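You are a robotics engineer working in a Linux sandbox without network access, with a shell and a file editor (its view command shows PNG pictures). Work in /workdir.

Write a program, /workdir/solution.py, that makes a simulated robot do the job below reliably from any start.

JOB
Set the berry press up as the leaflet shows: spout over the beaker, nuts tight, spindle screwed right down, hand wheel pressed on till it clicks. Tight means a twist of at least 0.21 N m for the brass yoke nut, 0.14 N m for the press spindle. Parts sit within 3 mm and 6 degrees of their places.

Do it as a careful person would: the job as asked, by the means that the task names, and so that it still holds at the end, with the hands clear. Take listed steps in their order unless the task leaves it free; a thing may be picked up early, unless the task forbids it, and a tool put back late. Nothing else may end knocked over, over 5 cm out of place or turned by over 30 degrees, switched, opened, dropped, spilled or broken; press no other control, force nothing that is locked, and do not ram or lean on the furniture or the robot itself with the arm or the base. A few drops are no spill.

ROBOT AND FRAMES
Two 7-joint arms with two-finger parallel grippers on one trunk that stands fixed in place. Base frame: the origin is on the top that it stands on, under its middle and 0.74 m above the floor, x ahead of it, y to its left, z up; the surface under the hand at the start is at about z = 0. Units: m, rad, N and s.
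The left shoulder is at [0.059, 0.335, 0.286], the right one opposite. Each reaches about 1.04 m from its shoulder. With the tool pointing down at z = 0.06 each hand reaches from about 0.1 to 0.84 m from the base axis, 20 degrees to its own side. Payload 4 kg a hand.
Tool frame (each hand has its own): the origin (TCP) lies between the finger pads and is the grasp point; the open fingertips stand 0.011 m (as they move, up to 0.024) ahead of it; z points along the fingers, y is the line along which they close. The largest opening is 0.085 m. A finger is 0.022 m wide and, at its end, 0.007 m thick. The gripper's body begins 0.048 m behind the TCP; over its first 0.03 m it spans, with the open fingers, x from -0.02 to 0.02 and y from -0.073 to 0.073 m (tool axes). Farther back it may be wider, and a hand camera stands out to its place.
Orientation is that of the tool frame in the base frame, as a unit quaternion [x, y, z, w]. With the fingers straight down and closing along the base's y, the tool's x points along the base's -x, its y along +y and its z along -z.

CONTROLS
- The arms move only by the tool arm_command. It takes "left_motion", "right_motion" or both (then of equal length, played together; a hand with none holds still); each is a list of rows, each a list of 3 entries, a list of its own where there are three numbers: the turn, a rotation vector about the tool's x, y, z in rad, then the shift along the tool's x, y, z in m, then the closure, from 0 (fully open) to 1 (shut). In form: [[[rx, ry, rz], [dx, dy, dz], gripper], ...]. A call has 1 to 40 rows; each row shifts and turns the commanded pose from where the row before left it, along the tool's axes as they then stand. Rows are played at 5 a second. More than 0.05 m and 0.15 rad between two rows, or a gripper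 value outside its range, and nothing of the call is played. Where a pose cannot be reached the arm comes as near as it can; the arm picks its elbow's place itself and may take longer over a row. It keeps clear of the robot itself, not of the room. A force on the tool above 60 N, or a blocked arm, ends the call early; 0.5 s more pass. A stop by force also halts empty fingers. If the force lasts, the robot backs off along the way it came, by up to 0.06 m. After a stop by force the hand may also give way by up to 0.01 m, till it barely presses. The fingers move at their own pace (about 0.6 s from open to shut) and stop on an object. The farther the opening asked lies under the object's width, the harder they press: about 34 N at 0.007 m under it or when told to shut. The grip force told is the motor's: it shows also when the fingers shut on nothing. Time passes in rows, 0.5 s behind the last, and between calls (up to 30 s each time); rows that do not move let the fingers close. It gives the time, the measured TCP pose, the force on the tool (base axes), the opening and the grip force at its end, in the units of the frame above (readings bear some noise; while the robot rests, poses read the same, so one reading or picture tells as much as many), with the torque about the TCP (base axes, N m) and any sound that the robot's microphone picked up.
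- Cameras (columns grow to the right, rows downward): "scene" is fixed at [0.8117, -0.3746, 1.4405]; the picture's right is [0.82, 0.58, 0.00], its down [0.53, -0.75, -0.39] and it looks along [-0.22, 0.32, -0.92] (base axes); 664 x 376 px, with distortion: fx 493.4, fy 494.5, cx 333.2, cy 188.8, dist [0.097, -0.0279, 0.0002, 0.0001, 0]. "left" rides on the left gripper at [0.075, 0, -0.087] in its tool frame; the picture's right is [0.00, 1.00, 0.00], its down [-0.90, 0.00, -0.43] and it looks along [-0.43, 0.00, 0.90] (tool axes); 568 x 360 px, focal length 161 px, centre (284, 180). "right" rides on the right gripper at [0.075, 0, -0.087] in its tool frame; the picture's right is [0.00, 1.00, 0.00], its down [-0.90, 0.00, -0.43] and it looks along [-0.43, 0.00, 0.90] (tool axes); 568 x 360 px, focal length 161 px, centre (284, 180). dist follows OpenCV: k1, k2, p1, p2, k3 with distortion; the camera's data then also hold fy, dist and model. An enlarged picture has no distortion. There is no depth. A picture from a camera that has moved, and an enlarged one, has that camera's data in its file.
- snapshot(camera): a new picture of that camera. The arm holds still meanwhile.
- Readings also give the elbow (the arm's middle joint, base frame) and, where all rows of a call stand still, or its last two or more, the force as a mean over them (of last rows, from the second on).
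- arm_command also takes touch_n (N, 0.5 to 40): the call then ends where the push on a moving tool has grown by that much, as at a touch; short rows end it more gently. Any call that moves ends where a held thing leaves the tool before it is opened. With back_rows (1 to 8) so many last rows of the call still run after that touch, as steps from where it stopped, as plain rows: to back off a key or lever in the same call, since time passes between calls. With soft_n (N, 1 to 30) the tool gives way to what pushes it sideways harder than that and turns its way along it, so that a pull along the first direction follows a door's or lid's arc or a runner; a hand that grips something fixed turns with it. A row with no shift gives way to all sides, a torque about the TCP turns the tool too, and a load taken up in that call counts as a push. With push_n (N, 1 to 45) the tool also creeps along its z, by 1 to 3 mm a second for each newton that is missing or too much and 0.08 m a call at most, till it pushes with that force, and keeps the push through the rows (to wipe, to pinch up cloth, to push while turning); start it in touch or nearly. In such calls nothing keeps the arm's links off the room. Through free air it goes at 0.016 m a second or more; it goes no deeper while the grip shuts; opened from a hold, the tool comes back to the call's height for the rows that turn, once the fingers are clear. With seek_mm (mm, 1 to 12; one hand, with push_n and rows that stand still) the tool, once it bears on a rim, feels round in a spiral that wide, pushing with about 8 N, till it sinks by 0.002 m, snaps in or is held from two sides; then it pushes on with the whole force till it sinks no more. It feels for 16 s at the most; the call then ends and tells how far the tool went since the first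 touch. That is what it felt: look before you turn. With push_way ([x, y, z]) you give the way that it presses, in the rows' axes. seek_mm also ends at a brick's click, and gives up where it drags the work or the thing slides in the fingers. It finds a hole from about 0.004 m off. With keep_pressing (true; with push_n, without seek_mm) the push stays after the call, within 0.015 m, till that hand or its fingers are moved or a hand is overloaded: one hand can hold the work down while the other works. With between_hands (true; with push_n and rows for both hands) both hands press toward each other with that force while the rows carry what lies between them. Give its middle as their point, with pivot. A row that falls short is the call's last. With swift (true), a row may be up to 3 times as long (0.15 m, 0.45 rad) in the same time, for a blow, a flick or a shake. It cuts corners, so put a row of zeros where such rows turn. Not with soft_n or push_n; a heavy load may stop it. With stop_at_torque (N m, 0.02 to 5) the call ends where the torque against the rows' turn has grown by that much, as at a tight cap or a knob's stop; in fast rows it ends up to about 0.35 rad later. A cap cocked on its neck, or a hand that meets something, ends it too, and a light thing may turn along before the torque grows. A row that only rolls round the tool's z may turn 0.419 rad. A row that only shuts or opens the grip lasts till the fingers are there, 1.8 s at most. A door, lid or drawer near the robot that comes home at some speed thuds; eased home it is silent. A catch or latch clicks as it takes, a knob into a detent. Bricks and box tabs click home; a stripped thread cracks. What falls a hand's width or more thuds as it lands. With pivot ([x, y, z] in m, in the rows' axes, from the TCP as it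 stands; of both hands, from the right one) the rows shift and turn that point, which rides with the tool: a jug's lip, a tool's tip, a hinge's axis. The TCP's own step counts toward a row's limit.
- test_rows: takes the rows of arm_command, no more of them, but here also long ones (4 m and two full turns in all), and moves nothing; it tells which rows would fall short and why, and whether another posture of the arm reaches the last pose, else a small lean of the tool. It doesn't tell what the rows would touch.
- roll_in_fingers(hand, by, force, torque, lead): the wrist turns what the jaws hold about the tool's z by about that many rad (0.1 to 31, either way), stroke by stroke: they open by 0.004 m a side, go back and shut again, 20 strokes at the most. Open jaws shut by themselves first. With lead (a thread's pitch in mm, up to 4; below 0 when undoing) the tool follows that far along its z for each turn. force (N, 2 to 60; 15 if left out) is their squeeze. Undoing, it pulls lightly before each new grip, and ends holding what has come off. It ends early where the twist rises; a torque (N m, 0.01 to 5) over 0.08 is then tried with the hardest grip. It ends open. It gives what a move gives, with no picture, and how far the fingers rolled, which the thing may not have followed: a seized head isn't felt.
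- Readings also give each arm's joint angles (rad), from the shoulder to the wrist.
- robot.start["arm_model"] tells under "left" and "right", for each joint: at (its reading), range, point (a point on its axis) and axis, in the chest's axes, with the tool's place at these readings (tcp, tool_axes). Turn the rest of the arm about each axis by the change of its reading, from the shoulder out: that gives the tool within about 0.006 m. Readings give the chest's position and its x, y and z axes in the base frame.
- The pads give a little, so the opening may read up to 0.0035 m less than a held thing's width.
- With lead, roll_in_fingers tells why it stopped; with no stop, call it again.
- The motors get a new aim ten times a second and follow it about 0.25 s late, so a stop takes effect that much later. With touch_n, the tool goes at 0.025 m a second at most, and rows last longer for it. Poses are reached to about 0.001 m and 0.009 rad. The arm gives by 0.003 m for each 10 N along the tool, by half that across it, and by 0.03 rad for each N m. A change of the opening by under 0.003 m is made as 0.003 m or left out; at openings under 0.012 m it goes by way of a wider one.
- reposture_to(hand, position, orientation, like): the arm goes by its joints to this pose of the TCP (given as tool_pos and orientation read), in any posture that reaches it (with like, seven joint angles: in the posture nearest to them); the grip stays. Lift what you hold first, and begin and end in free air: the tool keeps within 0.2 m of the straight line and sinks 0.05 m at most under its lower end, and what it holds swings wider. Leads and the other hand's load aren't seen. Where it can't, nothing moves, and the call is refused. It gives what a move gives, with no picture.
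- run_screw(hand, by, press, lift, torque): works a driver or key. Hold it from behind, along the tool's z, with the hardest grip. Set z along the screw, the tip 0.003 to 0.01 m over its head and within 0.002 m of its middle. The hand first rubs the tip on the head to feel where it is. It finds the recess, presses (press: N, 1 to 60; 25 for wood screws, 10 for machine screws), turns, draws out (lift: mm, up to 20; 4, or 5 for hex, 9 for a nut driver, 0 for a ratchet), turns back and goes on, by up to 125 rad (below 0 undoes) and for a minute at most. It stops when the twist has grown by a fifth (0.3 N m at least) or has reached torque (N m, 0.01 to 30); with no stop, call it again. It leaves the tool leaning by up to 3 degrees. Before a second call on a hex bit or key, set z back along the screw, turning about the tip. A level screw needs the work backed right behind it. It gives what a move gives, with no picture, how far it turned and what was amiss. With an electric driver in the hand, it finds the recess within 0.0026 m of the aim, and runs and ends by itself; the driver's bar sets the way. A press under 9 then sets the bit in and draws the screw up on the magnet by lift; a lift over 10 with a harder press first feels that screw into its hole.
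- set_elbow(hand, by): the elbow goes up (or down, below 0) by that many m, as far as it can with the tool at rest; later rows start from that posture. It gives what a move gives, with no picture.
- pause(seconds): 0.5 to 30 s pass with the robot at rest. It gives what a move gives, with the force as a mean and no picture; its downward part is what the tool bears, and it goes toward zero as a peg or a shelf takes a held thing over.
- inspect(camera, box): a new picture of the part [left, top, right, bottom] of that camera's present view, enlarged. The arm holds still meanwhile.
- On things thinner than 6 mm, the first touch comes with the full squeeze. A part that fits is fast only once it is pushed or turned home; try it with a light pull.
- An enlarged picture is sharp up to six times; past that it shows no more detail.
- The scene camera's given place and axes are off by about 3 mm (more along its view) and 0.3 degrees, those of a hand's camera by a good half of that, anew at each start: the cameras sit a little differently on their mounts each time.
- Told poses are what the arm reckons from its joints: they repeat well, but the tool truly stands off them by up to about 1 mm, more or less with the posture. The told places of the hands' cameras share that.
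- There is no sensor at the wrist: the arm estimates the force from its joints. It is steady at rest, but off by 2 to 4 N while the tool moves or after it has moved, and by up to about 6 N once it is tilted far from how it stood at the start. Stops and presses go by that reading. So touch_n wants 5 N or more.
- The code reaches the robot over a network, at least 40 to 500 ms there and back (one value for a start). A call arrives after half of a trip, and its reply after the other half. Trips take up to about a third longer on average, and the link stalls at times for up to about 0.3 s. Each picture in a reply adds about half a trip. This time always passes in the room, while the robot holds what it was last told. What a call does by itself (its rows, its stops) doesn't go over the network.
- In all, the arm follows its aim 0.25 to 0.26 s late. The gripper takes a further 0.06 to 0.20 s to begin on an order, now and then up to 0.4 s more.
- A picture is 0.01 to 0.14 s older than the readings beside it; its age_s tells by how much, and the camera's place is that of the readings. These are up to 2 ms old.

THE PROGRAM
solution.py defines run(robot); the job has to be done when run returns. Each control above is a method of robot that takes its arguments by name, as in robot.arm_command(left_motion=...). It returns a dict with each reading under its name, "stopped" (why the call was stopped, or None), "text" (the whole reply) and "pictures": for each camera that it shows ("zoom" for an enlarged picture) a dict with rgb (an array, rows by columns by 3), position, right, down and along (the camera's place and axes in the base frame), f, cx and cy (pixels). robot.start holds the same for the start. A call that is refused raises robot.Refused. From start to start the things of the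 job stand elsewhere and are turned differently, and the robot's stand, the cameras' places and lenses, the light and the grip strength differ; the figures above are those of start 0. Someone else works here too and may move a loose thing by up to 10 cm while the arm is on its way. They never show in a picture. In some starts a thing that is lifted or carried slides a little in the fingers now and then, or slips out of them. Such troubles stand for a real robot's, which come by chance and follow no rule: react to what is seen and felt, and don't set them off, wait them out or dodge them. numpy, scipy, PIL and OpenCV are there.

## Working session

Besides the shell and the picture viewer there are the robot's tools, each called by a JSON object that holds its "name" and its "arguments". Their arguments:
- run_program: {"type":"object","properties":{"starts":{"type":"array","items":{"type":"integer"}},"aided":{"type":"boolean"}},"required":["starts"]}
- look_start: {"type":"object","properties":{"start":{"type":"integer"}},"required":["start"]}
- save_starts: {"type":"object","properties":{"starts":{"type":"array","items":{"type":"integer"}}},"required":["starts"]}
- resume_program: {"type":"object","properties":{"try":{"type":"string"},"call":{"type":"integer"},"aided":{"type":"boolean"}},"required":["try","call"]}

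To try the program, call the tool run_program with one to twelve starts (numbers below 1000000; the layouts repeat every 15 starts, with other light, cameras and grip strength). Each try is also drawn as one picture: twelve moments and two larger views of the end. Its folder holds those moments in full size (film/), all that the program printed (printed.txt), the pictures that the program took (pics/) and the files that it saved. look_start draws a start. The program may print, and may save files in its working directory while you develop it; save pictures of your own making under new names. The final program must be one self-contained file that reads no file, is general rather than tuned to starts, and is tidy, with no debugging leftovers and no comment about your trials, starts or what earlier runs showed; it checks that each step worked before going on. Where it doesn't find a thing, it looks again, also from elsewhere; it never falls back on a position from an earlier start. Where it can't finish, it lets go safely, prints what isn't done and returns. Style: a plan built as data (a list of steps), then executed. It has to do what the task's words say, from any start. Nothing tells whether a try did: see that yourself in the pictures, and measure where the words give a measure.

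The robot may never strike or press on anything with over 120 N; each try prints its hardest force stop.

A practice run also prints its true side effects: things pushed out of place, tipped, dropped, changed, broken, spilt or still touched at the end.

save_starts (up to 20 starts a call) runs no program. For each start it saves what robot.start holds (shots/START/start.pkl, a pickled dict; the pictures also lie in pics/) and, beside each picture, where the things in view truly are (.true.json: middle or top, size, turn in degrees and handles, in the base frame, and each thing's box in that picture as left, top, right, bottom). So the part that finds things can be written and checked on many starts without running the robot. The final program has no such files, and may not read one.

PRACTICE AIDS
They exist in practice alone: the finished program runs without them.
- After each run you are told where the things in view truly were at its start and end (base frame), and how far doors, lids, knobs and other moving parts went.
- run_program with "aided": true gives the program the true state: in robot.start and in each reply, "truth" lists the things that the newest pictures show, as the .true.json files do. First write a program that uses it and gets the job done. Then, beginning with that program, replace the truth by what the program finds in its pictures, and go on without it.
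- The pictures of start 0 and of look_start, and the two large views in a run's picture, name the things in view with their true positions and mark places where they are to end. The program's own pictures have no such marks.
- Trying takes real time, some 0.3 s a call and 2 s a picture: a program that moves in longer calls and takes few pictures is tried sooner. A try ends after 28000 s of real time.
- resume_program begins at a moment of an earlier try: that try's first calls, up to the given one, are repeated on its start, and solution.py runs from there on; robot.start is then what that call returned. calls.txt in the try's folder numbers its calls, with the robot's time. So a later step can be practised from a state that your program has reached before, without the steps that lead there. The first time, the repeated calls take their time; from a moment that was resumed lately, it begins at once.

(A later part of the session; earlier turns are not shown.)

```bash
cd /workdir && cat src/c_parts.py src/g_measure.py
```

```text
# ---------------------------------------------------------------------------------------------
# The parts: their shapes, their looks and how they can be held
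# ---------------------------------------------------------------------------------------------

POST_X = 0.078
BEAKER_Y = -0.088
TILTS = np.radians([0, 3, -3, 10, -10, 20, -20, 30, -30, 38, -38, 45, -45, 52, -52])
ALL_ROUND = np.radians(np.arange(0, 360, 15))


def fingertip(opening):
    """How far the fingertips stand ahead of the TCP."""
    return np.sqrt(0.0571 ** 2 - (opening / 2 - 0.0054) ** 2) - 0.0324


@dataclass
class Grip:
    """The tool's pose in a part's frame, the width gripped, and the opening before and after."""
    pose: np.ndarray
    width: float
    gap: float
    cost: float = 0.0
    seats: bool = True


def pinches(height, width, gap, y=0.0, yaws=(0,), tilts=TILTS, **more):
    """Grips from above, upright or tilted, whose pads come down to height."""
    return [Grip(at(yaw=yaw) @ at(0, y, height + 0.008 * np.cos(tilt) + 0.011 * abs(np.sin(tilt)), flip)
                 @ pitched(tilt) @ DOWN @ at(z=0.008 - fingertip(width)), width, gap, abs(tilt), **more)
            for tilt in tilts for yaw in yaws for flip in ((0, np.pi) if y else (0,))]


def disc(radius, bore=0.0):
    points = grid(span(radius, 0.002), span(radius, 0.002))
    return points[(norm(points, axis=1) <= radius) & (norm(points, axis=1) >= bore)]


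def patch(x0, x1, y0, y1, mirrored=(1, 1)):
    points = grid(np.arange(x0, x1 + 1e-6, 0.002), np.arange(y0, y1 + 1e-6, 0.002))
    return np.vstack([points, points * mirrored])


@dataclass(eq=False)
class Kind:
    """A kind of thing.

    solids: signed distances that fill it. edges(eye): its edge points as they look from eye.
    looks: the colours that it shows from above, as (colours, height, points).
    turns: the yaws that leave it as it is. sure: the share of its edges that a picture has to bear out.
    """
    name: str
    radius: float
    height: float
    solids: list
    edges: object = None
    looks: list = field(default_factory=list)
    turns: np.ndarray = field(default_factory=lambda: np.zeros(1))
    grips: list = field(default_factory=list)
    sure: float = 0.48

    @property
    def round(self):
        return len(self.turns) > 4

    def distance(self, points):
        return np.min([solid(points) for solid in self.solids], axis=0)

    @cached_property
    def balls(self):
        """Balls (x, y, z, radius) that fill it."""
        points = grid(span(self.radius, 0.003), span(self.radius, 0.003), np.arange(0.003, self.height, 0.003))
        depth = -self.distance(points)
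        points, sizes, balls = points[depth > 0], np.maximum(depth[depth > 0], 0.003), []
        while len(points):
            best = sizes.argmax()
            balls.append([*points[best], sizes[best]])
            apart = norm(points - points[best], axis=1) > sizes[best] + 0.009
            points, sizes = points[apart], sizes[apart]
        return np.array(balls)


@dataclass(eq=False)
class Thing:
    kind: Kind
    pose: np.ndarray
    fitted: bool = False
    examined: bool = False

    def distance(self, points):
        return self.kind.distance((points - self.pose[:3, 3]) @ self.pose[:3, :3])

    def hides(self, eye, points):
        """Which points lie behind it, seen from eye."""
        rays = (points - eye) / norm(points - eye, axis=-1, keepdims=True)
        far = norm(self.pose[:3, 3] - eye) + span(self.kind.radius + self.kind.height, 0.004)
        far = np.clip(far[:, None], 0, norm(points - eye, axis=-1) - 0.006)
        return (self.distance(eye + far[..., None] * rays) < 0.002).any(0)

    def points(self, edges=None):
        """Its edge points in the base frame, as they look from aslant above."""
        return carry(self.pose, (edges or self.kind.edges)(np.array([0.2, 0.0, 0.4]))[:, :3])


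def base_edges(eye):
    sides = [stroke([s * x0, y0, 0.0135], [s * x1, y1, 0.0135], 10) for s in (1, -1)
             for x0, y0, x1, y1 in ((0.094, -0.044, 0.094, 0.05), (0.04, -0.048, 0.09, -0.048),
                                    (0.04, 0.054, 0.09, 0.054), (0.0353, -0.054, 0.0353, -0.12))]
    return np.vstack([*sides, stroke([-0.031, -0.124, 0.0135], [0.031, -0.124, 0.0135], 10)])


def ring_edges(eye):
    return np.vstack([ring(0.0279, 0.0224, y=BEAKER_Y), ring(0.0306, 0.0224, y=BEAKER_Y)])


def pedestal_edges(eye):
    return np.vstack([ring(0.0456, 0.086), ring(0.0404, 0.086)])


def stud_edges(eye, x):
    return np.vstack([ring(0.003, 0.2315, x, count=16), flanks(eye, 0.004, 0.219, 0.229, 6, x)])


def post_edges(eye):
    return np.vstack([edges for x in (POST_X, -POST_X) for edges in (
        stud_edges(eye, x), ring(0.007, 0.2005, x, count=20), flanks(eye, 0.007, 0.17, 0.197, 6, x))])


def yoke_end_edges(side):
    """The edges that show where a stud stands out of the yoke."""
    x = side * POST_X
    sides = [stroke([x - side * 0.02, y, 0.2155], [x + side * 0.014, y, 0.2155], 6) for y in (-0.0145, 0.0145)]
    return lambda eye: np.vstack([stud_edges(eye, x), stud_edges(eye, x), *sides])


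def spout_edges(eye):
    return np.vstack([stroke([x, -0.061, 0.0259], [x, -0.077, 0.0259], 10) for x in (-0.0105, -0.0084, 0.0084, 0.0105)])


def rim_edges(eye):
    return np.vstack([ring(0.0555, 0.031, arc=(-70, 250)), ring(0.0525, 0.031, arc=(-70, 250))])


def yoke_edges(eye):
    holes = [ring(0.0048, 0.016, x, count=14) for x in (POST_X, -POST_X)]
    return np.vstack([border(-0.0955, 0.0955, -0.0145, 0.0145, 0.0155, 0.007), *holes, bush_edges(eye)])


def bush_edges(eye):
    return np.vstack([ring(0.0145, 0.022, count=24), ring(0.0095, 0.022, count=24)])


def spindle_edges(eye):
    arcs = [facing(eye, r, z, 7) for r, z in ((0.0055, 0.003), (0.0138, 0.078), (0.0138, 0.0935), (0.0115, 0.096))]
    return np.vstack([flanks(eye, 0.0055, 0.004, 0.027), flanks(eye, 0.0138, 0.079, 0.093, 7), *arcs])


def spindle_outline(eye):
    return np.vstack([flanks(eye, 0.0055, 0.002, 0.027, 6), flanks(eye, 0.007, 0.031, 0.074), facing(eye, 0.0055, 0, 4),
                      flanks(eye, 0.0138, 0.08, 0.094, 5), facing(eye, 0.0138, 0.078, 7), facing(eye, 0.0125, 0.095, 7)])


def thread_edges(eye):
    return np.vstack([spindle_edges(eye), *[facing(eye, 0.007, z, 4) for z in np.linspace(0.031, 0.075, 12)]])


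def head_edges(eye):
    return np.vstack([ring(0.0115, 0.096, count=24), ring(0.0138, 0.0935, count=24),
                      flanks(eye, 0.0138, 0.079, 0.093, 5), facing(eye, 0.0138, 0.078, 8)])


def rim_of_basket(eye):
    return np.vstack([ring(0.0411, 0.075), ring(0.0372, 0.075)])


def knob_edges(eye):
    return np.vstack([ring(0.011, 0.026, count=20), ring(0.009, 0.028, count=20)])


def leaflet_point(x, share):
    """The point of the leaflet's sheet that lies a share of the way up."""
    return [x, -0.0965 + 0.15 * share, 0.265 * share]


def leaflet_row(colours, share, x0, x1):
    _, y, z = leaflet_point(0, share)
    return colours, z, patch(x0, x1, y - 0.004, y + 0.004)


def leaflet_edges(eye):
    uprights = [stroke(leaflet_point(x, 0.05), leaflet_point(x, 0.95), 20) for x in (-0.21, 0.21)]
    levels = [stroke(leaflet_point(-0.2, share), leaflet_point(0.2, share), 30) for share in (0, 1)]
    return np.vstack(uprights + levels)


def leaflet_wedge(p):
    return outside(abs(p[..., 0]) - 0.21, p[..., 2] - 0.265, 0.492 * p[..., 2] - 0.87 * (p[..., 1] + 0.0965)) - 0.004


INK = "red brown black brass wood"
GROUND = "table shade"

LEAFLET = Kind(
    "leaflet", 0.23, 0.265, [leaflet_wedge], leaflet_edges,
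    [(GROUND, 0.0, patch(-0.2, 0.2, -0.125, -0.11)), (GROUND, 0.0, patch(0.225, 0.24, -0.09, -0.03, (-1, 1))),
     leaflet_row("pale", 0.03, -0.2, 0.2), leaflet_row("pale", 0.32, -0.2, 0.08), leaflet_row("pale", 0.93, 0, 0.2),
     leaflet_row("pale", 0.5, -0.2, 0.2), leaflet_row("pale", 0.62, -0.2, 0.2), leaflet_row("pale", 0.15, -0.2, 0),
     leaflet_row(INK, 0.2, 0.02, 0.19), leaflet_row(INK, 0.4, -0.18, 0.17), leaflet_row(INK, 0.68, -0.17, 0.17)])

WALL = Kind("wall", 9.0, 9.0, [lambda p: -p[..., 1]])

FRAME = Kind(
    "press frame", 0.13, 0.2315,
    [brick(-0.095, 0.095, -0.05, 0.055, 0, 0.015), brick(-0.036, 0.036, -0.125, 0, 0, 0.015),
     drum(0.031, 0, 0.0225, y=BEAKER_Y), drum(0.025, 0, 0.07), drum(0.046, 0.066, 0.086),
     *[drum(radius, 0, top, x) for x in (POST_X, -POST_X) for radius, top in ((0.007, 0.2005), (0.004, 0.2315))]],
    lambda eye: np.vstack([base_edges(eye), ring_edges(eye)[::2], pedestal_edges(eye)[::2]]),
    [("red", 0.014, patch(0.05, 0.09, -0.044, 0.05, (-1, 1))), ("red", 0.014, patch(-0.03, 0.03, -0.12, -0.05)),
     (GROUND, 0.0, patch(0.046, 0.09, -0.12, -0.06, (-1, 1))),
     (GROUND, 0.0, patch(0.104, 0.116, -0.045, 0.05, (-1, 1)))])

HOLDER = Kind(
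    "spindle holder", 0.057, 0.04, [brick(-0.04, 0.04, -0.04, 0.04, 0, 0.01), drum(0.016, 0, 0.04)],
    lambda eye: np.vstack([border(-0.04, 0.04, -0.04, 0.04, 0.01), ring(0.016, 0.04, count=24)]),
    [("brown", 0.01, patch(-0.036, 0.036, 0.02, 0.036, (1, -1))),
     ("brown", 0.01, patch(0.02, 0.036, -0.036, 0.036, (-1, 1))),
     (GROUND, 0.0, np.vstack([patch(-0.04, 0.04, 0.046, 0.052, (1, -1)), patch(0.046, 0.052, -0.04, 0.04, (-1, 1))]))],
    np.radians([0, 90, 180, 270]))

BEAKER = Kind(
    "beaker", 0.025, 0.055, [drum(0.025, 0, 0.055)],
    lambda eye: np.vstack([ring(0.025, 0.055), ring(0.0217, 0.055), flanks(eye, 0.025, 0.005, 0.05)]),
    [("pale", 0.055, disc(0.026, 0.02)), ("pale shade", 0.055, disc(0.02)), ("shade", 0.045, disc(0.014)),
     (GROUND, 0.0, disc(0.05, 0.038))],
    ALL_ROUND, pinches(0.028, 0.0497, 0.072))

PAN = Kind(
    "juice pan", 0.083, 0.031,
    [drum(0.0555, 0, 0.031, bore=0.052), drum(0.0555, 0, 0.011), brick(-0.011, 0.011, -0.08, -0.05, 0.004, 0.026)],
    lambda eye: np.vstack([rim_edges(eye), spout_edges(eye)]),
    [("pale", 0.02, disc(0.035)), ("pale", 0.025, disc(0.054, 0.04)), ("pale", 0.02, patch(-0.008, 0.008, -0.08, -0.06)),
     (GROUND, 0.0, disc(0.078, 0.066))],
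    grips=pinches(0.013, 0.0037, 0.02, 0.0545)
    + pinches(0.013, 0.0037, 0.02, 0.0545, np.radians([-120, -60, 60, 120]), seats=False))

BASKET = Kind(
    "basket", 0.042, 0.075, [drum(0.042, 0, 0.075, bore=0.037), drum(0.04, 0, 0.05)],
    lambda eye: np.vstack([rim_of_basket(eye), flanks(eye, 0.0413, 0.005, 0.07)]),
    [("red", 0.052, disc(0.022)), ("wood table brown", 0.075, disc(0.042, 0.036)), ("brown wood", 0.06, disc(0.04, 0.03)),
     (GROUND, 0.0, disc(0.07, 0.056))],
    ALL_ROUND, pinches(0.055, 0.006, 0.022, 0.0392, tilts=TILTS[:9]), 0.42)

PLATE = Kind(
    "press plate", 0.036, 0.028, [drum(0.036, 0, 0.012), drum(0.011, 0, 0.028)],
    lambda eye: np.vstack([ring(0.036, 0.012), knob_edges(eye)]),
    [("wood", 0.012, disc(0.033, 0.022)), ("wood", 0.016, disc(0.02)), (GROUND, 0.0, disc(0.052, 0.042))],
    ALL_ROUND, pinches(0.014, 0.0221, 0.036))

BLOCK = Kind(
    "pressure block", 0.019, 0.0304, [drum(0.019, 0, 0.0304)],
    lambda eye: np.vstack([ring(0.019, 0.03, count=36), ring(0.01, 0.0304, count=24),
                           flanks(eye, 0.019, 0.003, 0.027, 6), facing(eye, 0.019, 0.0, 8)]),
    [("brown", 0.026, disc(0.019, 0.012)), ("pale", 0.03, disc(0.008)), (GROUND, 0.0, disc(0.04, 0.03))],
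    ALL_ROUND, pinches(0.015, 0.0375, 0.056))

YOKE = Kind(
    "yoke", 0.097, 0.022, [brick(-0.096, 0.096, -0.015, 0.015, 0, 0.016), drum(0.0145, 0, 0.022)], yoke_edges,
    [("red", 0.016, patch(0.02, 0.092, -0.01, 0.01)), ("red", 0.016, patch(-0.092, -0.02, -0.01, 0.01)),
     ("brass", 0.022, disc(0.014, 0.008)), (GROUND, 0.0, patch(-0.09, 0.09, 0.024, 0.032, (1, -1)))],
    np.radians([0, 180]), pinches(0.003, 0.0299, 0.05))

NUT = Kind(
    "nut", 0.0145, 0.017, [drum(0.0145, 0, 0.017)],
    lambda eye: np.vstack([ring(0.0145, 0.017, count=36), ring(0.0044, 0.017, count=16),
                           flanks(eye, 0.0145, 0.002, 0.015, 4), facing(eye, 0.0145, 0.0, 8)]),
    [("brass", 0.014, disc(0.013, 0.006)), (GROUND, 0.0, disc(0.03, 0.022))],
    ALL_ROUND, pinches(0.004, 0.0293, 0.048))

WHEEL = Kind(
    "hand wheel", 0.047, 0.027, [drum(0.047, 0, 0.01), drum(0.021, 0, 0.027)],
    lambda eye: np.vstack([ring(0.047, 0.0093), ring(0.04, 0.01), ring(0.021, 0.024, count=24),
                           ring(0.018, 0.027, count=24)]),
    [("black", 0.01, disc(0.047, 0.04)), ("black", 0.024, disc(0.02)), ("shade table", 0.005, disc(0.038, 0.026)),
     (GROUND, 0.0, disc(0.064, 0.054))],
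    ALL_ROUND, pinches(0.012, 0.0416, 0.06))

HEAD_GRIPS = [Grip(at(z=0.086) @ pitched(angle) @ DOWN @ at(x=0.004, z=0.007 - fingertip(0.0276)), 0.0276, 0.044,
                   abs(angle - np.pi / 4)) for angle in np.radians([45, 35, 55, 25, 65])]
SHAFT_GRIPS = [Grip(at(z=station) @ pitched(np.pi / 2) @ grip.pose, grip.width, grip.gap, grip.cost, seats=False)
               for station in (0.06, 0.045, 0.03) for grip in pinches(-0.004, 0.0131, 0.028, yaws=(0, np.pi))]
SPINDLE = Kind(
    "spindle", 0.014, 0.096, [drum(0.007, 0, 0.08), drum(0.014, 0.078, 0.096)], spindle_edges,
    [("pale", 0.012, patch(0.004, 0.076, -0.004, 0.004)), ("pale", 0.016, patch(0.08, 0.094, -0.011, 0.011)),
     ("table shade brown", 0.004, patch(0.0, 0.07, 0.013, 0.019)),
     ("table shade brown", 0.004, patch(0.0, 0.07, -0.019, -0.013)),
     ("table shade brown", 0.004, np.vstack([patch(-0.016, -0.008, -0.01, 0.01), patch(0.106, 0.114, -0.01, 0.01)]))],
    ALL_ROUND, HEAD_GRIPS + SHAFT_GRIPS, 0.42)
LYING = at(z=0.0062) @ pitched(np.radians(84.5)) @ at(yaw=np.pi)

UNSEEN_FRAME = Kind("press frame", 0.14, 0.232, [drum(0.14, 0, 0.232)])
ROBOT_FEET = Kind("robot", 0.4, 2.0, [drum(0.06, 0, 0.12), drum(0.045, 0, 2.0),
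                                      drum(0.05, 0, 0.33, 0.06, 0.33), drum(0.05, 0, 0.33, 0.06, -0.33)])


# ---------------------------------------------------------------------------------------------
# Measuring things from close by
# ---------------------------------------------------------------------------------------------

def fit_standing(views, thing, search, edges=None, turn=0.0, sink=0.0006, tilt=0.0):
    """The pose of an upright thing, within search of where it is thought to be, and how sure that is."""
    edges = edges or thing.kind.edges
    steps = span(search, max(0.001, search / 12))
    trials = lattice(x=steps, y=steps, rz=span(turn, 0.025), z=span(1.5 * sink, 0.0025))
    middle = thing.points(edges).mean(0) if not turn else thing.pose[:3, 3]
    return fit_pose(views, edges, thing.pose, [search, search, sink, tilt, tilt, turn], trials, at(*middle),
                    max(0.0012, search / 10))


def fit_pan(views, thing, search):
    """The pan's pose, from its rim and then its spout, which a wide search looks for all round."""
    pose, _ = fit_standing(views, thing, search, rim_edges)
    turns = lattice(rz=span(np.pi if search > 0.005 else 0.12, 0.01))
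    turned, spout = fit_pose(views, spout_edges, pose, [0, 0, 0, 0, 0, 0.1], turns)
    pose, support = fit_pose(views, PAN.edges, turned if spout > 0.5 else pose, [0.002, 0.002, 0.0006, 0, 0, 0.03])
    return pose, support if spout > 0.5 or search < 0.005 else 0.0


def fit_lying(views, thing, search):
    """The pose of the spindle as it lies; its height and slope are only measured from several views."""
    free = len(views) > 1
    steps = span(search, 0.002)
    trials = lattice(x=steps, y=steps, rz=span(12 * search, 0.04), z=span(0.005 * free, 0.005) + 0.004 * free,
                     ry=span(0.1 * free, 0.1))
    middle, axis = carry(thing.pose, [[0, 0, 0.048]])[0], thing.pose[:3, 2]
    axes = at(*middle, np.arctan2(axis[1], axis[0]))
    fits = []
    for turn in (0, np.pi) if free else (0,):
        pose = axes @ at(yaw=turn) @ inverse(axes) @ thing.pose
        pose, _ = fit_pose(views, thread_edges, pose, np.zeros(6), trials, axes, 0.003)
        leeway = [0.003, 0.003, 0.005, 0, 0.08, 0.05] if free else [0.002, 0.002, 0.0005, 0, 0.01, 0.03]
        fits.append(fit_pose(views, spindle_edges, pose, leeway, None, axes, 0.002))
    return max(fits, key=lambda fit: fit[1])


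def fit_loose(views, thing, search):
    if thing.kind is PAN:
        return fit_pan(views, thing, search)
    if thing.kind is SPINDLE and lean_of(thing.pose) > 1:
        return fit_lying(views, thing, search)
    return fit_standing(views, thing, search, turn=0 if thing.kind.round else 10 * search)


def locate(views, thing, search):
    """Put a loose thing's pose right from some views."""
    pose, support = fit_loose(views, thing, search)
    if support < thing.kind.sure:
        raise Lost(f"the {thing.kind.name} is not where it was seen")
    thing.pose = pose


def fit_load(view, load, search):
    """The pose of a thing between the pads: where it was, or slid and swung by up to search."""
    pads = view.tool @ at(z=fingertip(view.opening) - 0.008)
    turn = 0.09 if load.kind is PAN else 0.0
    snug = fit_pose([view], load.kind.edges, load.pose, [0.001, 0.0004, 0.0004, 0.005, 0.01, 0.01 + turn],
                    lattice(x=span(0.002, 0.001), rz=span(turn, 0.01)), pads)
    steps = span(search, 0.001)
    slid = fit_pose([view], load.kind.edges, snug[0] if snug[1] > 0.4 else load.pose,
                    [0.004, 0.0004, 0.004, 0.02, 0.08, 0.02 + turn],
                    lattice(x=steps, z=steps[::2], ry=span(20 * search, 0.04)), pads)
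    return slid if slid[1] > snug[1] + 0.08 else snug


def measure_load(arm, search):
    """Find how the load sits in the fingers; tells whether it was found."""
    load = arm.load
    pose, support = fit_load(arm.look(load.points(), search + 0.003), load, search)
    if support >= load.kind.sure:
        load.pose, arm.held = pose, inverse(arm.pose) @ pose
    return support >= load.kind.sure
```

```bash
cd /workdir && cat src/d_arm.py src/e_survey.py
```

```text
# ---------------------------------------------------------------------------------------------
# One arm: its reach, its outline, its moves and its camera
# ---------------------------------------------------------------------------------------------

UPPER_ARM, FOREARM, HAND_LENGTH = 0.4208, 0.3143, 0.3095
FULL_OPENING = 0.0851
LENS = rigid([0.075, 0, -0.087, 0, -0.4445, 0]) @ at(yaw=np.pi / 2)
WIDE_BOX = [70, 0, 498, 271]
TOUCH = 6.0


def hand_boxes(opening):
    """Corners of boxes (tool frame) round what the hand hides from its own camera."""
    tip, half = fingertip(opening), opening / 2
    boxes = [(np.array([-0.04, -0.04, -0.15]), np.array([0.03, 0.04, -0.055]))]
    for wide, y0, y1, z0, z1 in ((0.012, half - 0.001, half + 0.013, tip - 0.04, tip + 0.001),
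                                 (0.020, half - 0.006, half + 0.032, tip - 0.06, tip - 0.037),
                                 (0.020, 0.0, 0.07, -0.09, tip - 0.055)):
        boxes.append((np.array([-wide, y0, z0]), np.array([wide, y1, z1])))
        boxes.append((np.array([-wide, -y1, z0]), np.array([wide, -y0, z1])))
    return boxes


def hand_balls(opening):
    """Balls (tool frame: x, y, z, radius) that fill the hand and its camera."""
    tip, half = fingertip(opening), opening / 2
    finger = [(x, half + radius, tip - back, radius) for x in (-0.0075, 0, 0.0075)
              for back, radius in ((0.0035, 0.0035), (0.011, 0.004), (0.02, 0.005), (0.03, 0.006))]
    finger += [(0, half + 0.011, tip - 0.044, 0.016), (0, half + 0.018, tip - 0.056, 0.016),
               (0, 0.034 + 0.55 * half, -0.06, 0.017), (0, 0.052 + 0.1 * half, -0.085, 0.015)]
    body = [(0, 0, -z, 0.039) for z in np.arange(0.085, 0.33, 0.03)]
    body += [(0.083, 0, -0.095, 0.024), (0.055, 0, -0.11, 0.016), (-0.04, 0, -0.088, 0.02)]
    body += [(0.06, y, -0.14, 0.025) for y in (-0.028, 0, 0.028)]
    finger = np.array(finger)
    return np.vstack([finger, finger * [1, -1, 1, 1], body])


def finger_edges(eye):
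    """Edge points (tool frame) of the open fingers' pads."""
    edges = []
    for side in (1, -1):
        face = [[0.0119, side * y, z] for y, z in ((0.0435, 0.006), (0.0489, 0.006), (0.0489, -0.0273), (0.0435, -0.0273))]
        edges += [stroke(a, b, count) for a, b, count in zip(face, face[1:] + face[:1], (5, 12, 5, 12))]
        edges.append(stroke([-0.0101, side * 0.0426, 0.006], [-0.0101, side * 0.0426, -0.0273]))
    return np.vstack(edges)


def placed(poses, balls):
    """Balls given in the frame(s) of poses, in the outer frame."""
    centres = carry(poses, balls[:, :3])
    return np.concatenate([centres, np.broadcast_to(balls[:, 3:], centres.shape[:-1] + (1,))], -1)


def link_balls(shoulder, elbows, wrists):
    """Balls along the upper arm and the forearm."""
    centres = np.concatenate([shoulder + np.linspace(0.45, 1, 6)[:, None] * (elbows - shoulder)[..., None, :],
                              elbows[..., None, :] + np.linspace(0.15, 1, 7)[:, None] * (wrists - elbows)[..., None, :]], -2)
    return np.concatenate([centres, np.full(centres.shape[:-1] + (1,), 0.052)], -1)


def tool_pose(stances):
    """Pose(s) from stances: x, y, z, the lean about two level axes that turn with the tool, and its heading."""
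    stances = np.asarray(stances, float)
    return rigid(stances * [1, 1, 1, 0, 0, 1]) @ rigid(stances * [0, 0, 0, 1, 1, 0]) @ DOWN


def between(stances, step=0.02, turn=0.1, eased=False):
    """Stances along the straight legs from each stance to the next, the first one left out."""
    legs = []
    for start, end in zip(stances, stances[1:]):
        way = end - start
        count = max(norm(way[:3]) / step, (norm(way[3:5]) + abs(way[5])) / turn, 1)
        pace = np.ones(int(np.ceil(count)))
        if eased:
            pace = np.r_[0.4, pace, 0.4]
        legs.append(start + np.cumsum(pace)[:, None] / pace.sum() * way)
    return np.vstack(legs)


class Chain:
    """An arm's joints, to foresee where the robot will put its elbow."""

    def __init__(self, model, chest):
        self.zero, self.limits = np.array(model["at"]), np.array(model["range"])
        self.points, self.axes = carry(chest, model["point"]), np.array(model["axis"]) @ chest[:3, :3].T
        self.tool = chest @ frame_from(*model["tool_axes"], model["tcp"])
        self.twists = np.zeros((7, 4, 4))
        self.twists[:, :3, :3] = np.cross(np.eye(3), self.axes[:, None])
        self.twists[:, :3, 3] = np.cross(self.points, self.axes)

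    def place(self, angles):
        """The tool's pose, and a point on each joint's axis and its direction."""
        change = (angles - self.zero)[:, None, None]
        turns = np.eye(4) + np.sin(change) * self.twists + (1 - np.cos(change)) * (self.twists @ self.twists)
        links = np.array(list(itertools.accumulate(turns, np.matmul)))
        return (links[-1] @ self.tool, carry(links, self.points[:, None])[:, 0],
                (links[:, :3, :3] @ self.axes[..., None])[..., 0])

    def track(self, angles, poses, stiff=()):
        """Follow the poses with the least joint motion: angles, elbows and wrists; None beyond the arm's range."""
        found = []
        for pose in poses:
            for _ in range(2):
                tool, points, axes = self.place(angles)
                slopes = np.vstack([np.cross(axes, tool[:3, 3] - points).T, axes.T])
                slopes[:, list(stiff)] = 0
                error = np.r_[pose[:3, 3] - tool[:3, 3], np.cross(tool[:3, :3].T, pose[:3, :3].T).sum(0) / 2]
                angles = angles + slopes.T @ np.linalg.solve(slopes @ slopes.T + 1e-4 * np.eye(6), error)
            slack = np.minimum(angles - self.limits[:, 0], self.limits[:, 1] - angles).min()
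            if slack < 0.04 or norm(error[:3]) > 0.015:
                return None
            found.append((angles, points[3], points[5]))
        return [np.array(column) for column in zip(*found)]


class Arm:
    def __init__(self, robot, readings, name):
        self.robot, self.readings, self.name = robot, readings, name
        self.side = 1 if name == "left" else -1
        self.shoulder = np.array([0.059, 0.33 * self.side, 0.286])
        self.chain = Chain(readings["arm_model"][name], frame_from(*readings["chest axes"], readings["chest position"]))
        self.lens = LENS
        self.closure = 0.0
        self.rest = None
        self.load = self.grip = self.held = None

    # What it reads

    def reading(self, name):
        return np.asarray(self.readings[f"{self.name}_{name}"], float)

    @property
    def pose(self):
        return frame_from(*Rotation.from_quat(self.reading("orientation")).as_matrix().T, self.reading("tool_pos"))

    @property
    def opening(self):
        return float(self.reading("opening"))

    @property
    def angles(self):
        return self.reading("joint angles")

    def holds(self):
        return abs(self.opening - self.grip.width) < 0.004 and self.opening > self.grip.width / 2

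    def body(self):
        """The arm as a thing that is in the other arm's way."""
        tool, points, _ = self.chain.place(self.angles)
        hand = carry(tool, [[0.02, 0, -0.13], [0, 0, -0.04]])
        rods = [rod(points[1], points[3], 0.06), rod(points[3], points[5], 0.06), rod(points[5], hand[0], 0.055),
                rod(*hand, 0.09)]
        return Thing(Kind("arm", 9.0, 9.0, rods), np.eye(4))

    # What it can reach

    def wrist(self, poses):
        return poses[..., :3, 3] - HAND_LENGTH * poses[..., :3, 2]

    def bearing(self, poses):
        way = self.wrist(poses) - self.shoulder
        return np.arctan2(way[..., 1], way[..., 0])

    def elbow(self, poses):
        """Where the elbow is when it is at its highest."""
        way = self.wrist(poses) - self.shoulder
        length = norm(way, axis=-1, keepdims=True)
        over = UP - way[..., 2:] * way / length ** 2
        ahead = np.minimum((UPPER_ARM ** 2 - FOREARM ** 2 + length ** 2) / (2 * length), UPPER_ARM)
        return (self.shoulder + ahead * way / length
                + np.sqrt(UPPER_ARM ** 2 - ahead ** 2) * over / norm(over, axis=-1, keepdims=True))

    def stance(self, poses, heading=None):
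        """The stance(s) of pose(s), with the heading nearest to the one given, or to an untwisted wrist."""
        upright = poses[..., 2, :3] * [1, -1, -1]
        sine = np.hypot(upright[..., 0], upright[..., 1]) + 1e-12
        stances = np.zeros(poses.shape[:-2] + (6,))
        stances[..., 3:5] = upright[..., [1, 0]] * [1, -1] * (np.arctan2(sine, upright[..., 2]) / sine)[..., None]
        middle = self.bearing(poses) if heading is None else heading
        stances[..., 5] = middle + wrap(yaw_of(poses @ DOWN @ rigid(-stances)) - middle)
        stances[..., :3] = poses[..., :3, 3]
        return stances

    def present(self):
        return self.stance(self.pose, self.bearing(self.pose) - self.side * self.angles[6])

    def twist(self, stances):
        return stances[..., 5] - self.bearing(tool_pose(stances))

    def ease(self, stances):
        """How far the arm is from its limits at each stance, in about metres; below 0 is out of reach."""
        poses = tool_pose(stances)
        way = self.wrist(poses) - self.shoulder
        forearm = self.wrist(poses) - self.elbow(poses)
        bend = np.arccos(np.clip((forearm * poses[..., :3, 2]).sum(-1) / norm(forearm, axis=-1), -1, 1))
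        length = norm(way, axis=-1)
        return np.min([0.727 - length, length - 0.265, norm(way[..., :2], axis=-1) - 0.13, 0.2 * (1.98 - bend),
                       0.1 * (2.7 - abs(self.twist(stances)))], axis=0)

    def within_reach(self, stance):
        """The stance, leaned about the TCP by as little as brings it into reach."""
        pose = tool_pose(stance)
        leans = np.array(sorted(span(0.35, 0.025), key=abs))
        swing = at(*stance[:3], self.bearing(pose))
        stances = self.stance(swing @ rigid(lattice(ry=leans)) @ inverse(swing) @ pose, stance[5])
        return stances[np.minimum(self.ease(stances), 0.004).argmax()]

    def rows(self, stances):
        poses = np.concatenate([[self.pose], tool_pose(stances)])
        steps = inverse(poses[:-1]) @ poses[1:]
        return [[turn.tolist(), step[:3, 3].tolist(), self.closure] for turn, step in zip(turn_of(steps), steps)]

    def can_follow(self, stances):
        """Whether the robot's own check lets the arm go through these stances."""
        path = between([self.present(), *stances], step=0.12, turn=0.4)[:40]
        try:
            return "every row is in reach" in self.robot.test_rows(**{f"{self.name}_motion": self.rows(path)})
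        except self.robot.Refused:
            return False

    # How it moves

    def call(self, control, **arguments):
        reply = getattr(self.robot, control)(**arguments)
        self.readings.update(reply)
        if self.load:
            self.load.pose = self.pose @ self.held
        return reply

    def play(self, rows, **options):
        for first in range(0, len(rows), 40):
            reply = self.call("arm_command", **{f"{self.name}_motion": rows[first:first + 40]}, **options)
            if reply["stopped"]:
                break
        return reply

    def still(self, count=1):
        return [[[0, 0, 0], [0, 0, 0], self.closure]] * count

    def follow(self, stances, step=0.04, slack=0.003, **options):
        """Go through the stances in free air, and mend what is left over at the end."""
        goal = tool_pose(stances[-1])
        path = between([self.present(), *stances], step, 0.14, eased=True)
        for _ in range(4):
            for piece in np.array_split(path, (len(path) + 38) // 39):
                stopped = self.play(self.rows(piece) + self.still(), **options)["stopped"]
                if stopped:
                    raise Trouble(f"the {self.name} arm was stopped on its way: {stopped}")
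            error = inverse(self.pose) @ goal
            left_over = norm(error[:3, 3]) + 0.08 * norm(turn_of(error))
            if left_over < slack or left_over > 0.03:
                break
            path = between([self.present(), stances[-1]], 0.01, 0.05)
        if left_over > 0.005:
            raise Trouble(f"the {self.name} arm fell short")

    def glide(self, pose, step=0.02, **options):
        """Go straight to a pose near by."""
        self.follow([self.stance(pose, self.present()[5])], step, **options)

    def withdraw(self, pose, step=0.015):
        """Go straight to a pose near by, leaning as far as the reach asks."""
        self.follow([self.within_reach(self.stance(pose, self.present()[5]))], step)

    def sink(self, depth, force=TOUCH, step=0.0015):
        """Go straight down by depth at most; tells whether something was touched on the way."""
        count = int(np.ceil(depth / step))
        row = [[0, 0, 0], (self.pose[2, :3] * -depth / count).tolist(), self.closure]
        return bool(self.play([row] * count, touch_n=force)["stopped"])

    def bear_down(self, force, rows=8, **options):
        return self.play(self.still(rows), push_n=force, push_way=(-self.pose[2, :3]).tolist(), **options)

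    def set_fingers(self, opening, wait=True):
        self.closure = float(np.clip(1 - opening / FULL_OPENING, 0, 1))
        if wait:
            self.play(self.still(2))

    def straighten(self):
        """Bring the elbow back over the line from the shoulder to the wrist."""
        if norm(self.reading("elbow") - self.elbow(self.pose)) < 0.05 and abs(self.angles[2]) < 1.0:
            return
        like = np.array([-self.bearing(self.pose), 0.2, 0, 1.6, 0, 1.35, -self.side * self.twist(self.present())])
        self.call("reposture_to", hand=self.name, position=self.reading("tool_pos").tolist(),
                  orientation=self.reading("orientation").tolist(), like=like.tolist())

    # What it sees

    def calibrate(self, picture):
        """Find where the camera sits on the hand, from a picture of the open fingers."""
        steps = span(0.006, 0.001)
        shift, support = fit_edges([View(picture, np.eye(4))], finger_edges, lambda x: [inverse(LENS @ rigid(x))],
                                   [0.003] * 3 + [0] * 3, lattice(x=steps, y=steps, z=steps), 0.001)
        if support > 0.7:
            self.lens = LENS @ rigid(shift)
        return support > 0.7

    def view(self, picture, screens=()):
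        return View(picture, self.pose @ self.lens, self.pose, self.opening, screens)

    def would_see(self, poses, points):
        """Which share of the points the camera would see past the hand and its load, at each pose of the tool."""
        blank = {"rgb": np.zeros((360, 568, 3)), "f": 170.0, "cx": 284, "cy": 180}
        view = View(blank, self.lens, np.eye(4), self.opening, [Thing(self.load.kind, self.held)])
        seen = carry(inverse(poses @ self.lens), points)
        return view.shows(seen.reshape(-1, 3)).reshape(seen.shape[:2]).mean(1)

    def look(self, points=None, margin=0.0, screens=()):
        """An enlarged picture that holds the points (base frame) with a margin round them, or a wide one."""
        box = WIDE_BOX
        if points is not None:
            seen = carry(inverse(self.pose @ self.lens), points)
            spots = np.array([284, 180]) + 161.1 * seen[:, :2] / np.maximum(seen[:, 2:], 0.01)
            border = 161.1 * 1.3 * margin / max(seen[:, 2].mean(), 0.01)
            low, high = spots.min(0) - border, spots.max(0) + border
            half = np.clip(max((high - low) / [568, 360]), 1 / 6, 0.9) * np.array([284, 180])
            middle = np.clip((low + high) / 2, half, [568, 360] - half)
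            box = [int(round(v)) for v in (*(middle - half), *(middle + half))]
        return self.view(self.call("inspect", camera=self.name, box=box)["pictures"]["zoom"], screens)


# ---------------------------------------------------------------------------------------------
# Finding things by their colours
# ---------------------------------------------------------------------------------------------

# Mean and spread of log(red / green), log(green / blue) and log(brightness), less the table's.
COLOURS = {
    "table": ((0.0, 0.005, -0.03), (0.02, 0.04, 0.12)),
    "shade": ((0.005, 0.01, -0.45), (0.03, 0.06, 0.22)),
    "wood": ((0.07, 0.14, -0.08), (0.03, 0.055, 0.16)),
    "brass": ((0.1, 0.45, -0.2), (0.08, 0.16, 0.25)),
    "brown": ((0.27, 0.14, -0.75), (0.09, 0.1, 0.3)),
    "red": ((0.85, -0.05, -0.85), (0.28, 0.1, 0.33)),
    "pale": ((-0.04, -0.14, 0.0), (0.025, 0.055, 0.25)),
    "black": ((-0.02, -0.12, -1.45), (0.05, 0.09, 0.35)),
}
BUFF = np.array([0.085, 0.235, 5.2])
CELL = 0.004


def colour_shares(view):
    """For each pixel, how likely each of COLOURS is; all zero where the hand is in the way."""
    logs = np.log(cv2.GaussianBlur(view.rgb.astype(np.float32), (0, 0), 0.6) + 12)
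    tints = np.dstack([logs[..., 0] - logs[..., 1], logs[..., 1] - logs[..., 2], logs.mean(2)])
    ground = carry(inverse(view.camera), grid(np.arange(0.1, 1.0, 0.008), span(0.4, 0.008), [0]))
    samples = view.sample(tints, view.pixels(ground[view.shows(ground)])[None])[0]
    table = BUFF
    for width in (2.5, 1.5, 1, 1, 1):
        weights = np.exp(-0.5 * (((samples - table) / (width * np.array([0.02, 0.025, 0.12]))) ** 2).sum(1))
        table = (weights @ samples + 1e-3 * table) / (weights.sum() + 1e-3)
    tints -= table.astype(np.float32)
    reddest = np.percentile(tints[..., 0], 99.7)
    tints[..., :2] *= np.clip(1.05 / reddest, 0.9, 1.35) if reddest > 0.55 else 1.0
    plain = np.exp(-0.5 * (((tints - np.float32([0.005, 0.02, -0.05])) / np.float32([0.025, 0.04, 0.15])) ** 2).sum(2))
    sums = cv2.blur(cv2.blur(np.dstack([plain[..., None] * tints, plain]), (61, 61)), (61, 61))
    tints -= sums[..., :3] / (sums[..., 3:] + 0.15)
    odds = np.dstack([(1 + (((tints - np.float32(mean)) / np.float32(spread)) ** 2).sum(2) / 8) ** -5.5
                      / np.prod(spread) ** 0.5 for mean, spread in COLOURS.values()])
    coarse = grid(np.arange(2.5, view.size[1] - 3, 3), np.arange(2.5, view.size[0] - 3, 3))[:, ::-1]
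    rays = np.c_[(coarse - view.centre) / view.focal, np.ones(len(coarse))]
    free = view.shows(rays).reshape(len(np.unique(coarse[:, 1])), -1) | (view.tool is None)
    free = cv2.resize(free.astype(np.float32), tuple(view.size.tolist()))
    return (odds / odds.sum(2, keepdims=True) * free[..., None]).astype(np.float32)


class Survey:
    """Plans of the table's colours at any height, drawn from several views."""

    def __init__(self, views):
        self.views = views
        self.shares = [colour_shares(view) for view in views]
        self.cells = np.stack(np.meshgrid(np.arange(-0.1, 1.2, CELL), span(0.72, CELL), indexing="ij"), -1)
        self.plans = {}

    def plan(self, colours, z):
        z = round(z / CELL) * CELL
        if z not in self.plans:
            points = np.dstack([self.cells, np.full(self.cells.shape[:2], z)])
            total = 0.0
            for view, shares in zip(self.views, self.shares):
                seen = carry(inverse(view.camera), points)
                spots = view.pixels(seen)
                total = total + (np.dstack([view.sample(half, spots) for half in np.dsplit(shares, 2)])
                                 / norm(seen, axis=-1, keepdims=True).astype(np.float32))
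            self.plans[z] = total / (total.sum(2, keepdims=True) + 0.3)
        return sum(self.plans[z][..., list(COLOURS).index(name)] for name in colours.split())

    def share(self, colours, points):
        """How much of these colours the table's plane shows at points."""
        cells = np.round((points[..., :2] - self.cells[0, 0]) / CELL).astype(int)
        cells = np.clip(cells, 0, np.array(self.cells.shape[:2]) - 1)
        return self.plan(colours, 0.0)[cells[..., 0], cells[..., 1]]

    def find_wall(self, leaflet):
        """The table's edge behind the leaflet."""
        poses = leaflet @ rigid(lattice(y=np.arange(0.09, 0.17, 0.004), rz=span(0.16, 0.01)))
        strip = grid(np.r_[-0.5:-0.24:0.01, 0.24:0.5:0.01], [0.006, 0.014], [0])
        before, behind = (self.share(GROUND + " wood", carry(poses, strip * [1, side, 1])) for side in (-1, 1))
        return poses[(before - behind).mean(1).argmax()]

    def match(self, kind):
        """For each cell, how well the kind's looks fit there at best, and at which yaw."""
        plans = [self.plan(colours, z) for colours, z, _ in kind.looks]
        period = 2 * np.pi / (1 if kind is SPINDLE else len(kind.turns))
        yaws = np.arange(0, period, np.radians(7.5)) if period > 1 else [0.0]
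        best, best_yaw = np.zeros((2, *self.cells.shape[:2]))
        for yaw in yaws:
            score = 1.0
            for plan, (_, _, points) in zip(plans, kind.looks):
                spots = np.round(points @ at(yaw=yaw)[:2, :2].T / CELL).astype(int)
                half = abs(spots).max()
                kernel = np.zeros((2 * half + 1, 2 * half + 1), np.float32)
                np.add.at(kernel, tuple((spots + half).T), 1 / len(spots))
                score = score * (cv2.filter2D(plan, -1, kernel, borderType=cv2.BORDER_CONSTANT) + 0.002)
            best_yaw[score > best] = yaw
            best = np.maximum(best, score)
        return best ** (1 / len(plans)), best_yaw

    def nearest(self, pose, model):
        """The hands' nearest views that show most of a model's edges."""
        views = []
        for view in sorted(self.views, key=lambda view: norm(view.camera[:3, 3] - pose[:3, 3])):
            relative = inverse(view.camera) @ pose
            share = len(visible_edges(view, relative, model)) / len(model(inverse(relative)[:3, 3]))
            if view.tool is not None and share > 0.6:
                views.append(view)
        return views[:4]

    def bear_out(self, kind, pose):
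        """The pose near by at which the kind's edges fit the views best, and how well."""
        model = {PAN: rim_edges, SPINDLE: spindle_outline}.get(kind, kind.edges)
        views = self.nearest(pose, model)
        if not views:
            return pose, 0.2
        middle = at(*Thing(kind, pose).points(model).mean(0))
        steps = span(0.027 if kind is PAN else 0.015, 0.003)
        turns = span(0.1 if kind in (FRAME, YOKE, HOLDER, SPINDLE) else 0.0, 0.05)
        trials = lattice(x=steps, y=steps, rz=turns, z=[0, 0.006] if kind is SPINDLE else [0])
        trials = middle @ rigid(trials) @ inverse(middle) @ pose
        scores = 0.0
        for view in views:
            edges = visible_edges(view, inverse(view.camera) @ pose, model)
            scores = scores + view.agreement(inverse(view.camera) @ trials, edges[::len(edges) // 60 + 1], 0.001)
        return trials[scores.argmax()], max(scores.max(), 0.0) / (len(views) + 0.3)

    def candidates(self, kind, others, count):
        """The poses on the table, beside the other things, at which the kind's colours fit best, with their scores."""
        scores, yaws = self.match(kind)
        ground = np.dstack([self.cells, np.full(scores.shape, 0.008)])
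        for other in others:
            if {kind, other.kind} != {SPINDLE, HOLDER}:
                scores[other.distance(ground) < 0.005] = 0
        for _ in range(count):
            cell = np.unravel_index(scores.argmax(), scores.shape)
            pose = at(*self.cells[cell], yaw=yaws[cell])
            yield pose @ LYING if kind is SPINDLE else pose, scores[cell]
            scores[norm(self.cells - self.cells[cell], axis=2) < 0.028] = 0

    def find(self, kind, others, doubted=()):
        """The likeliest pose of a kind by colours and edges; each doubted spot tells against a pose there."""
        found = []
        for pose, colours in self.candidates(kind, others, 12):
            pose, edges = self.bear_out(kind, pose)
            doubts = sum(norm(pose[:3, 3] - spot) < 0.015 for spot in doubted)
            found.append((colours ** 2 * (edges + 0.15) * 0.7 ** doubts, pose))
        return max(found, key=lambda pair: pair[0])[1]
```

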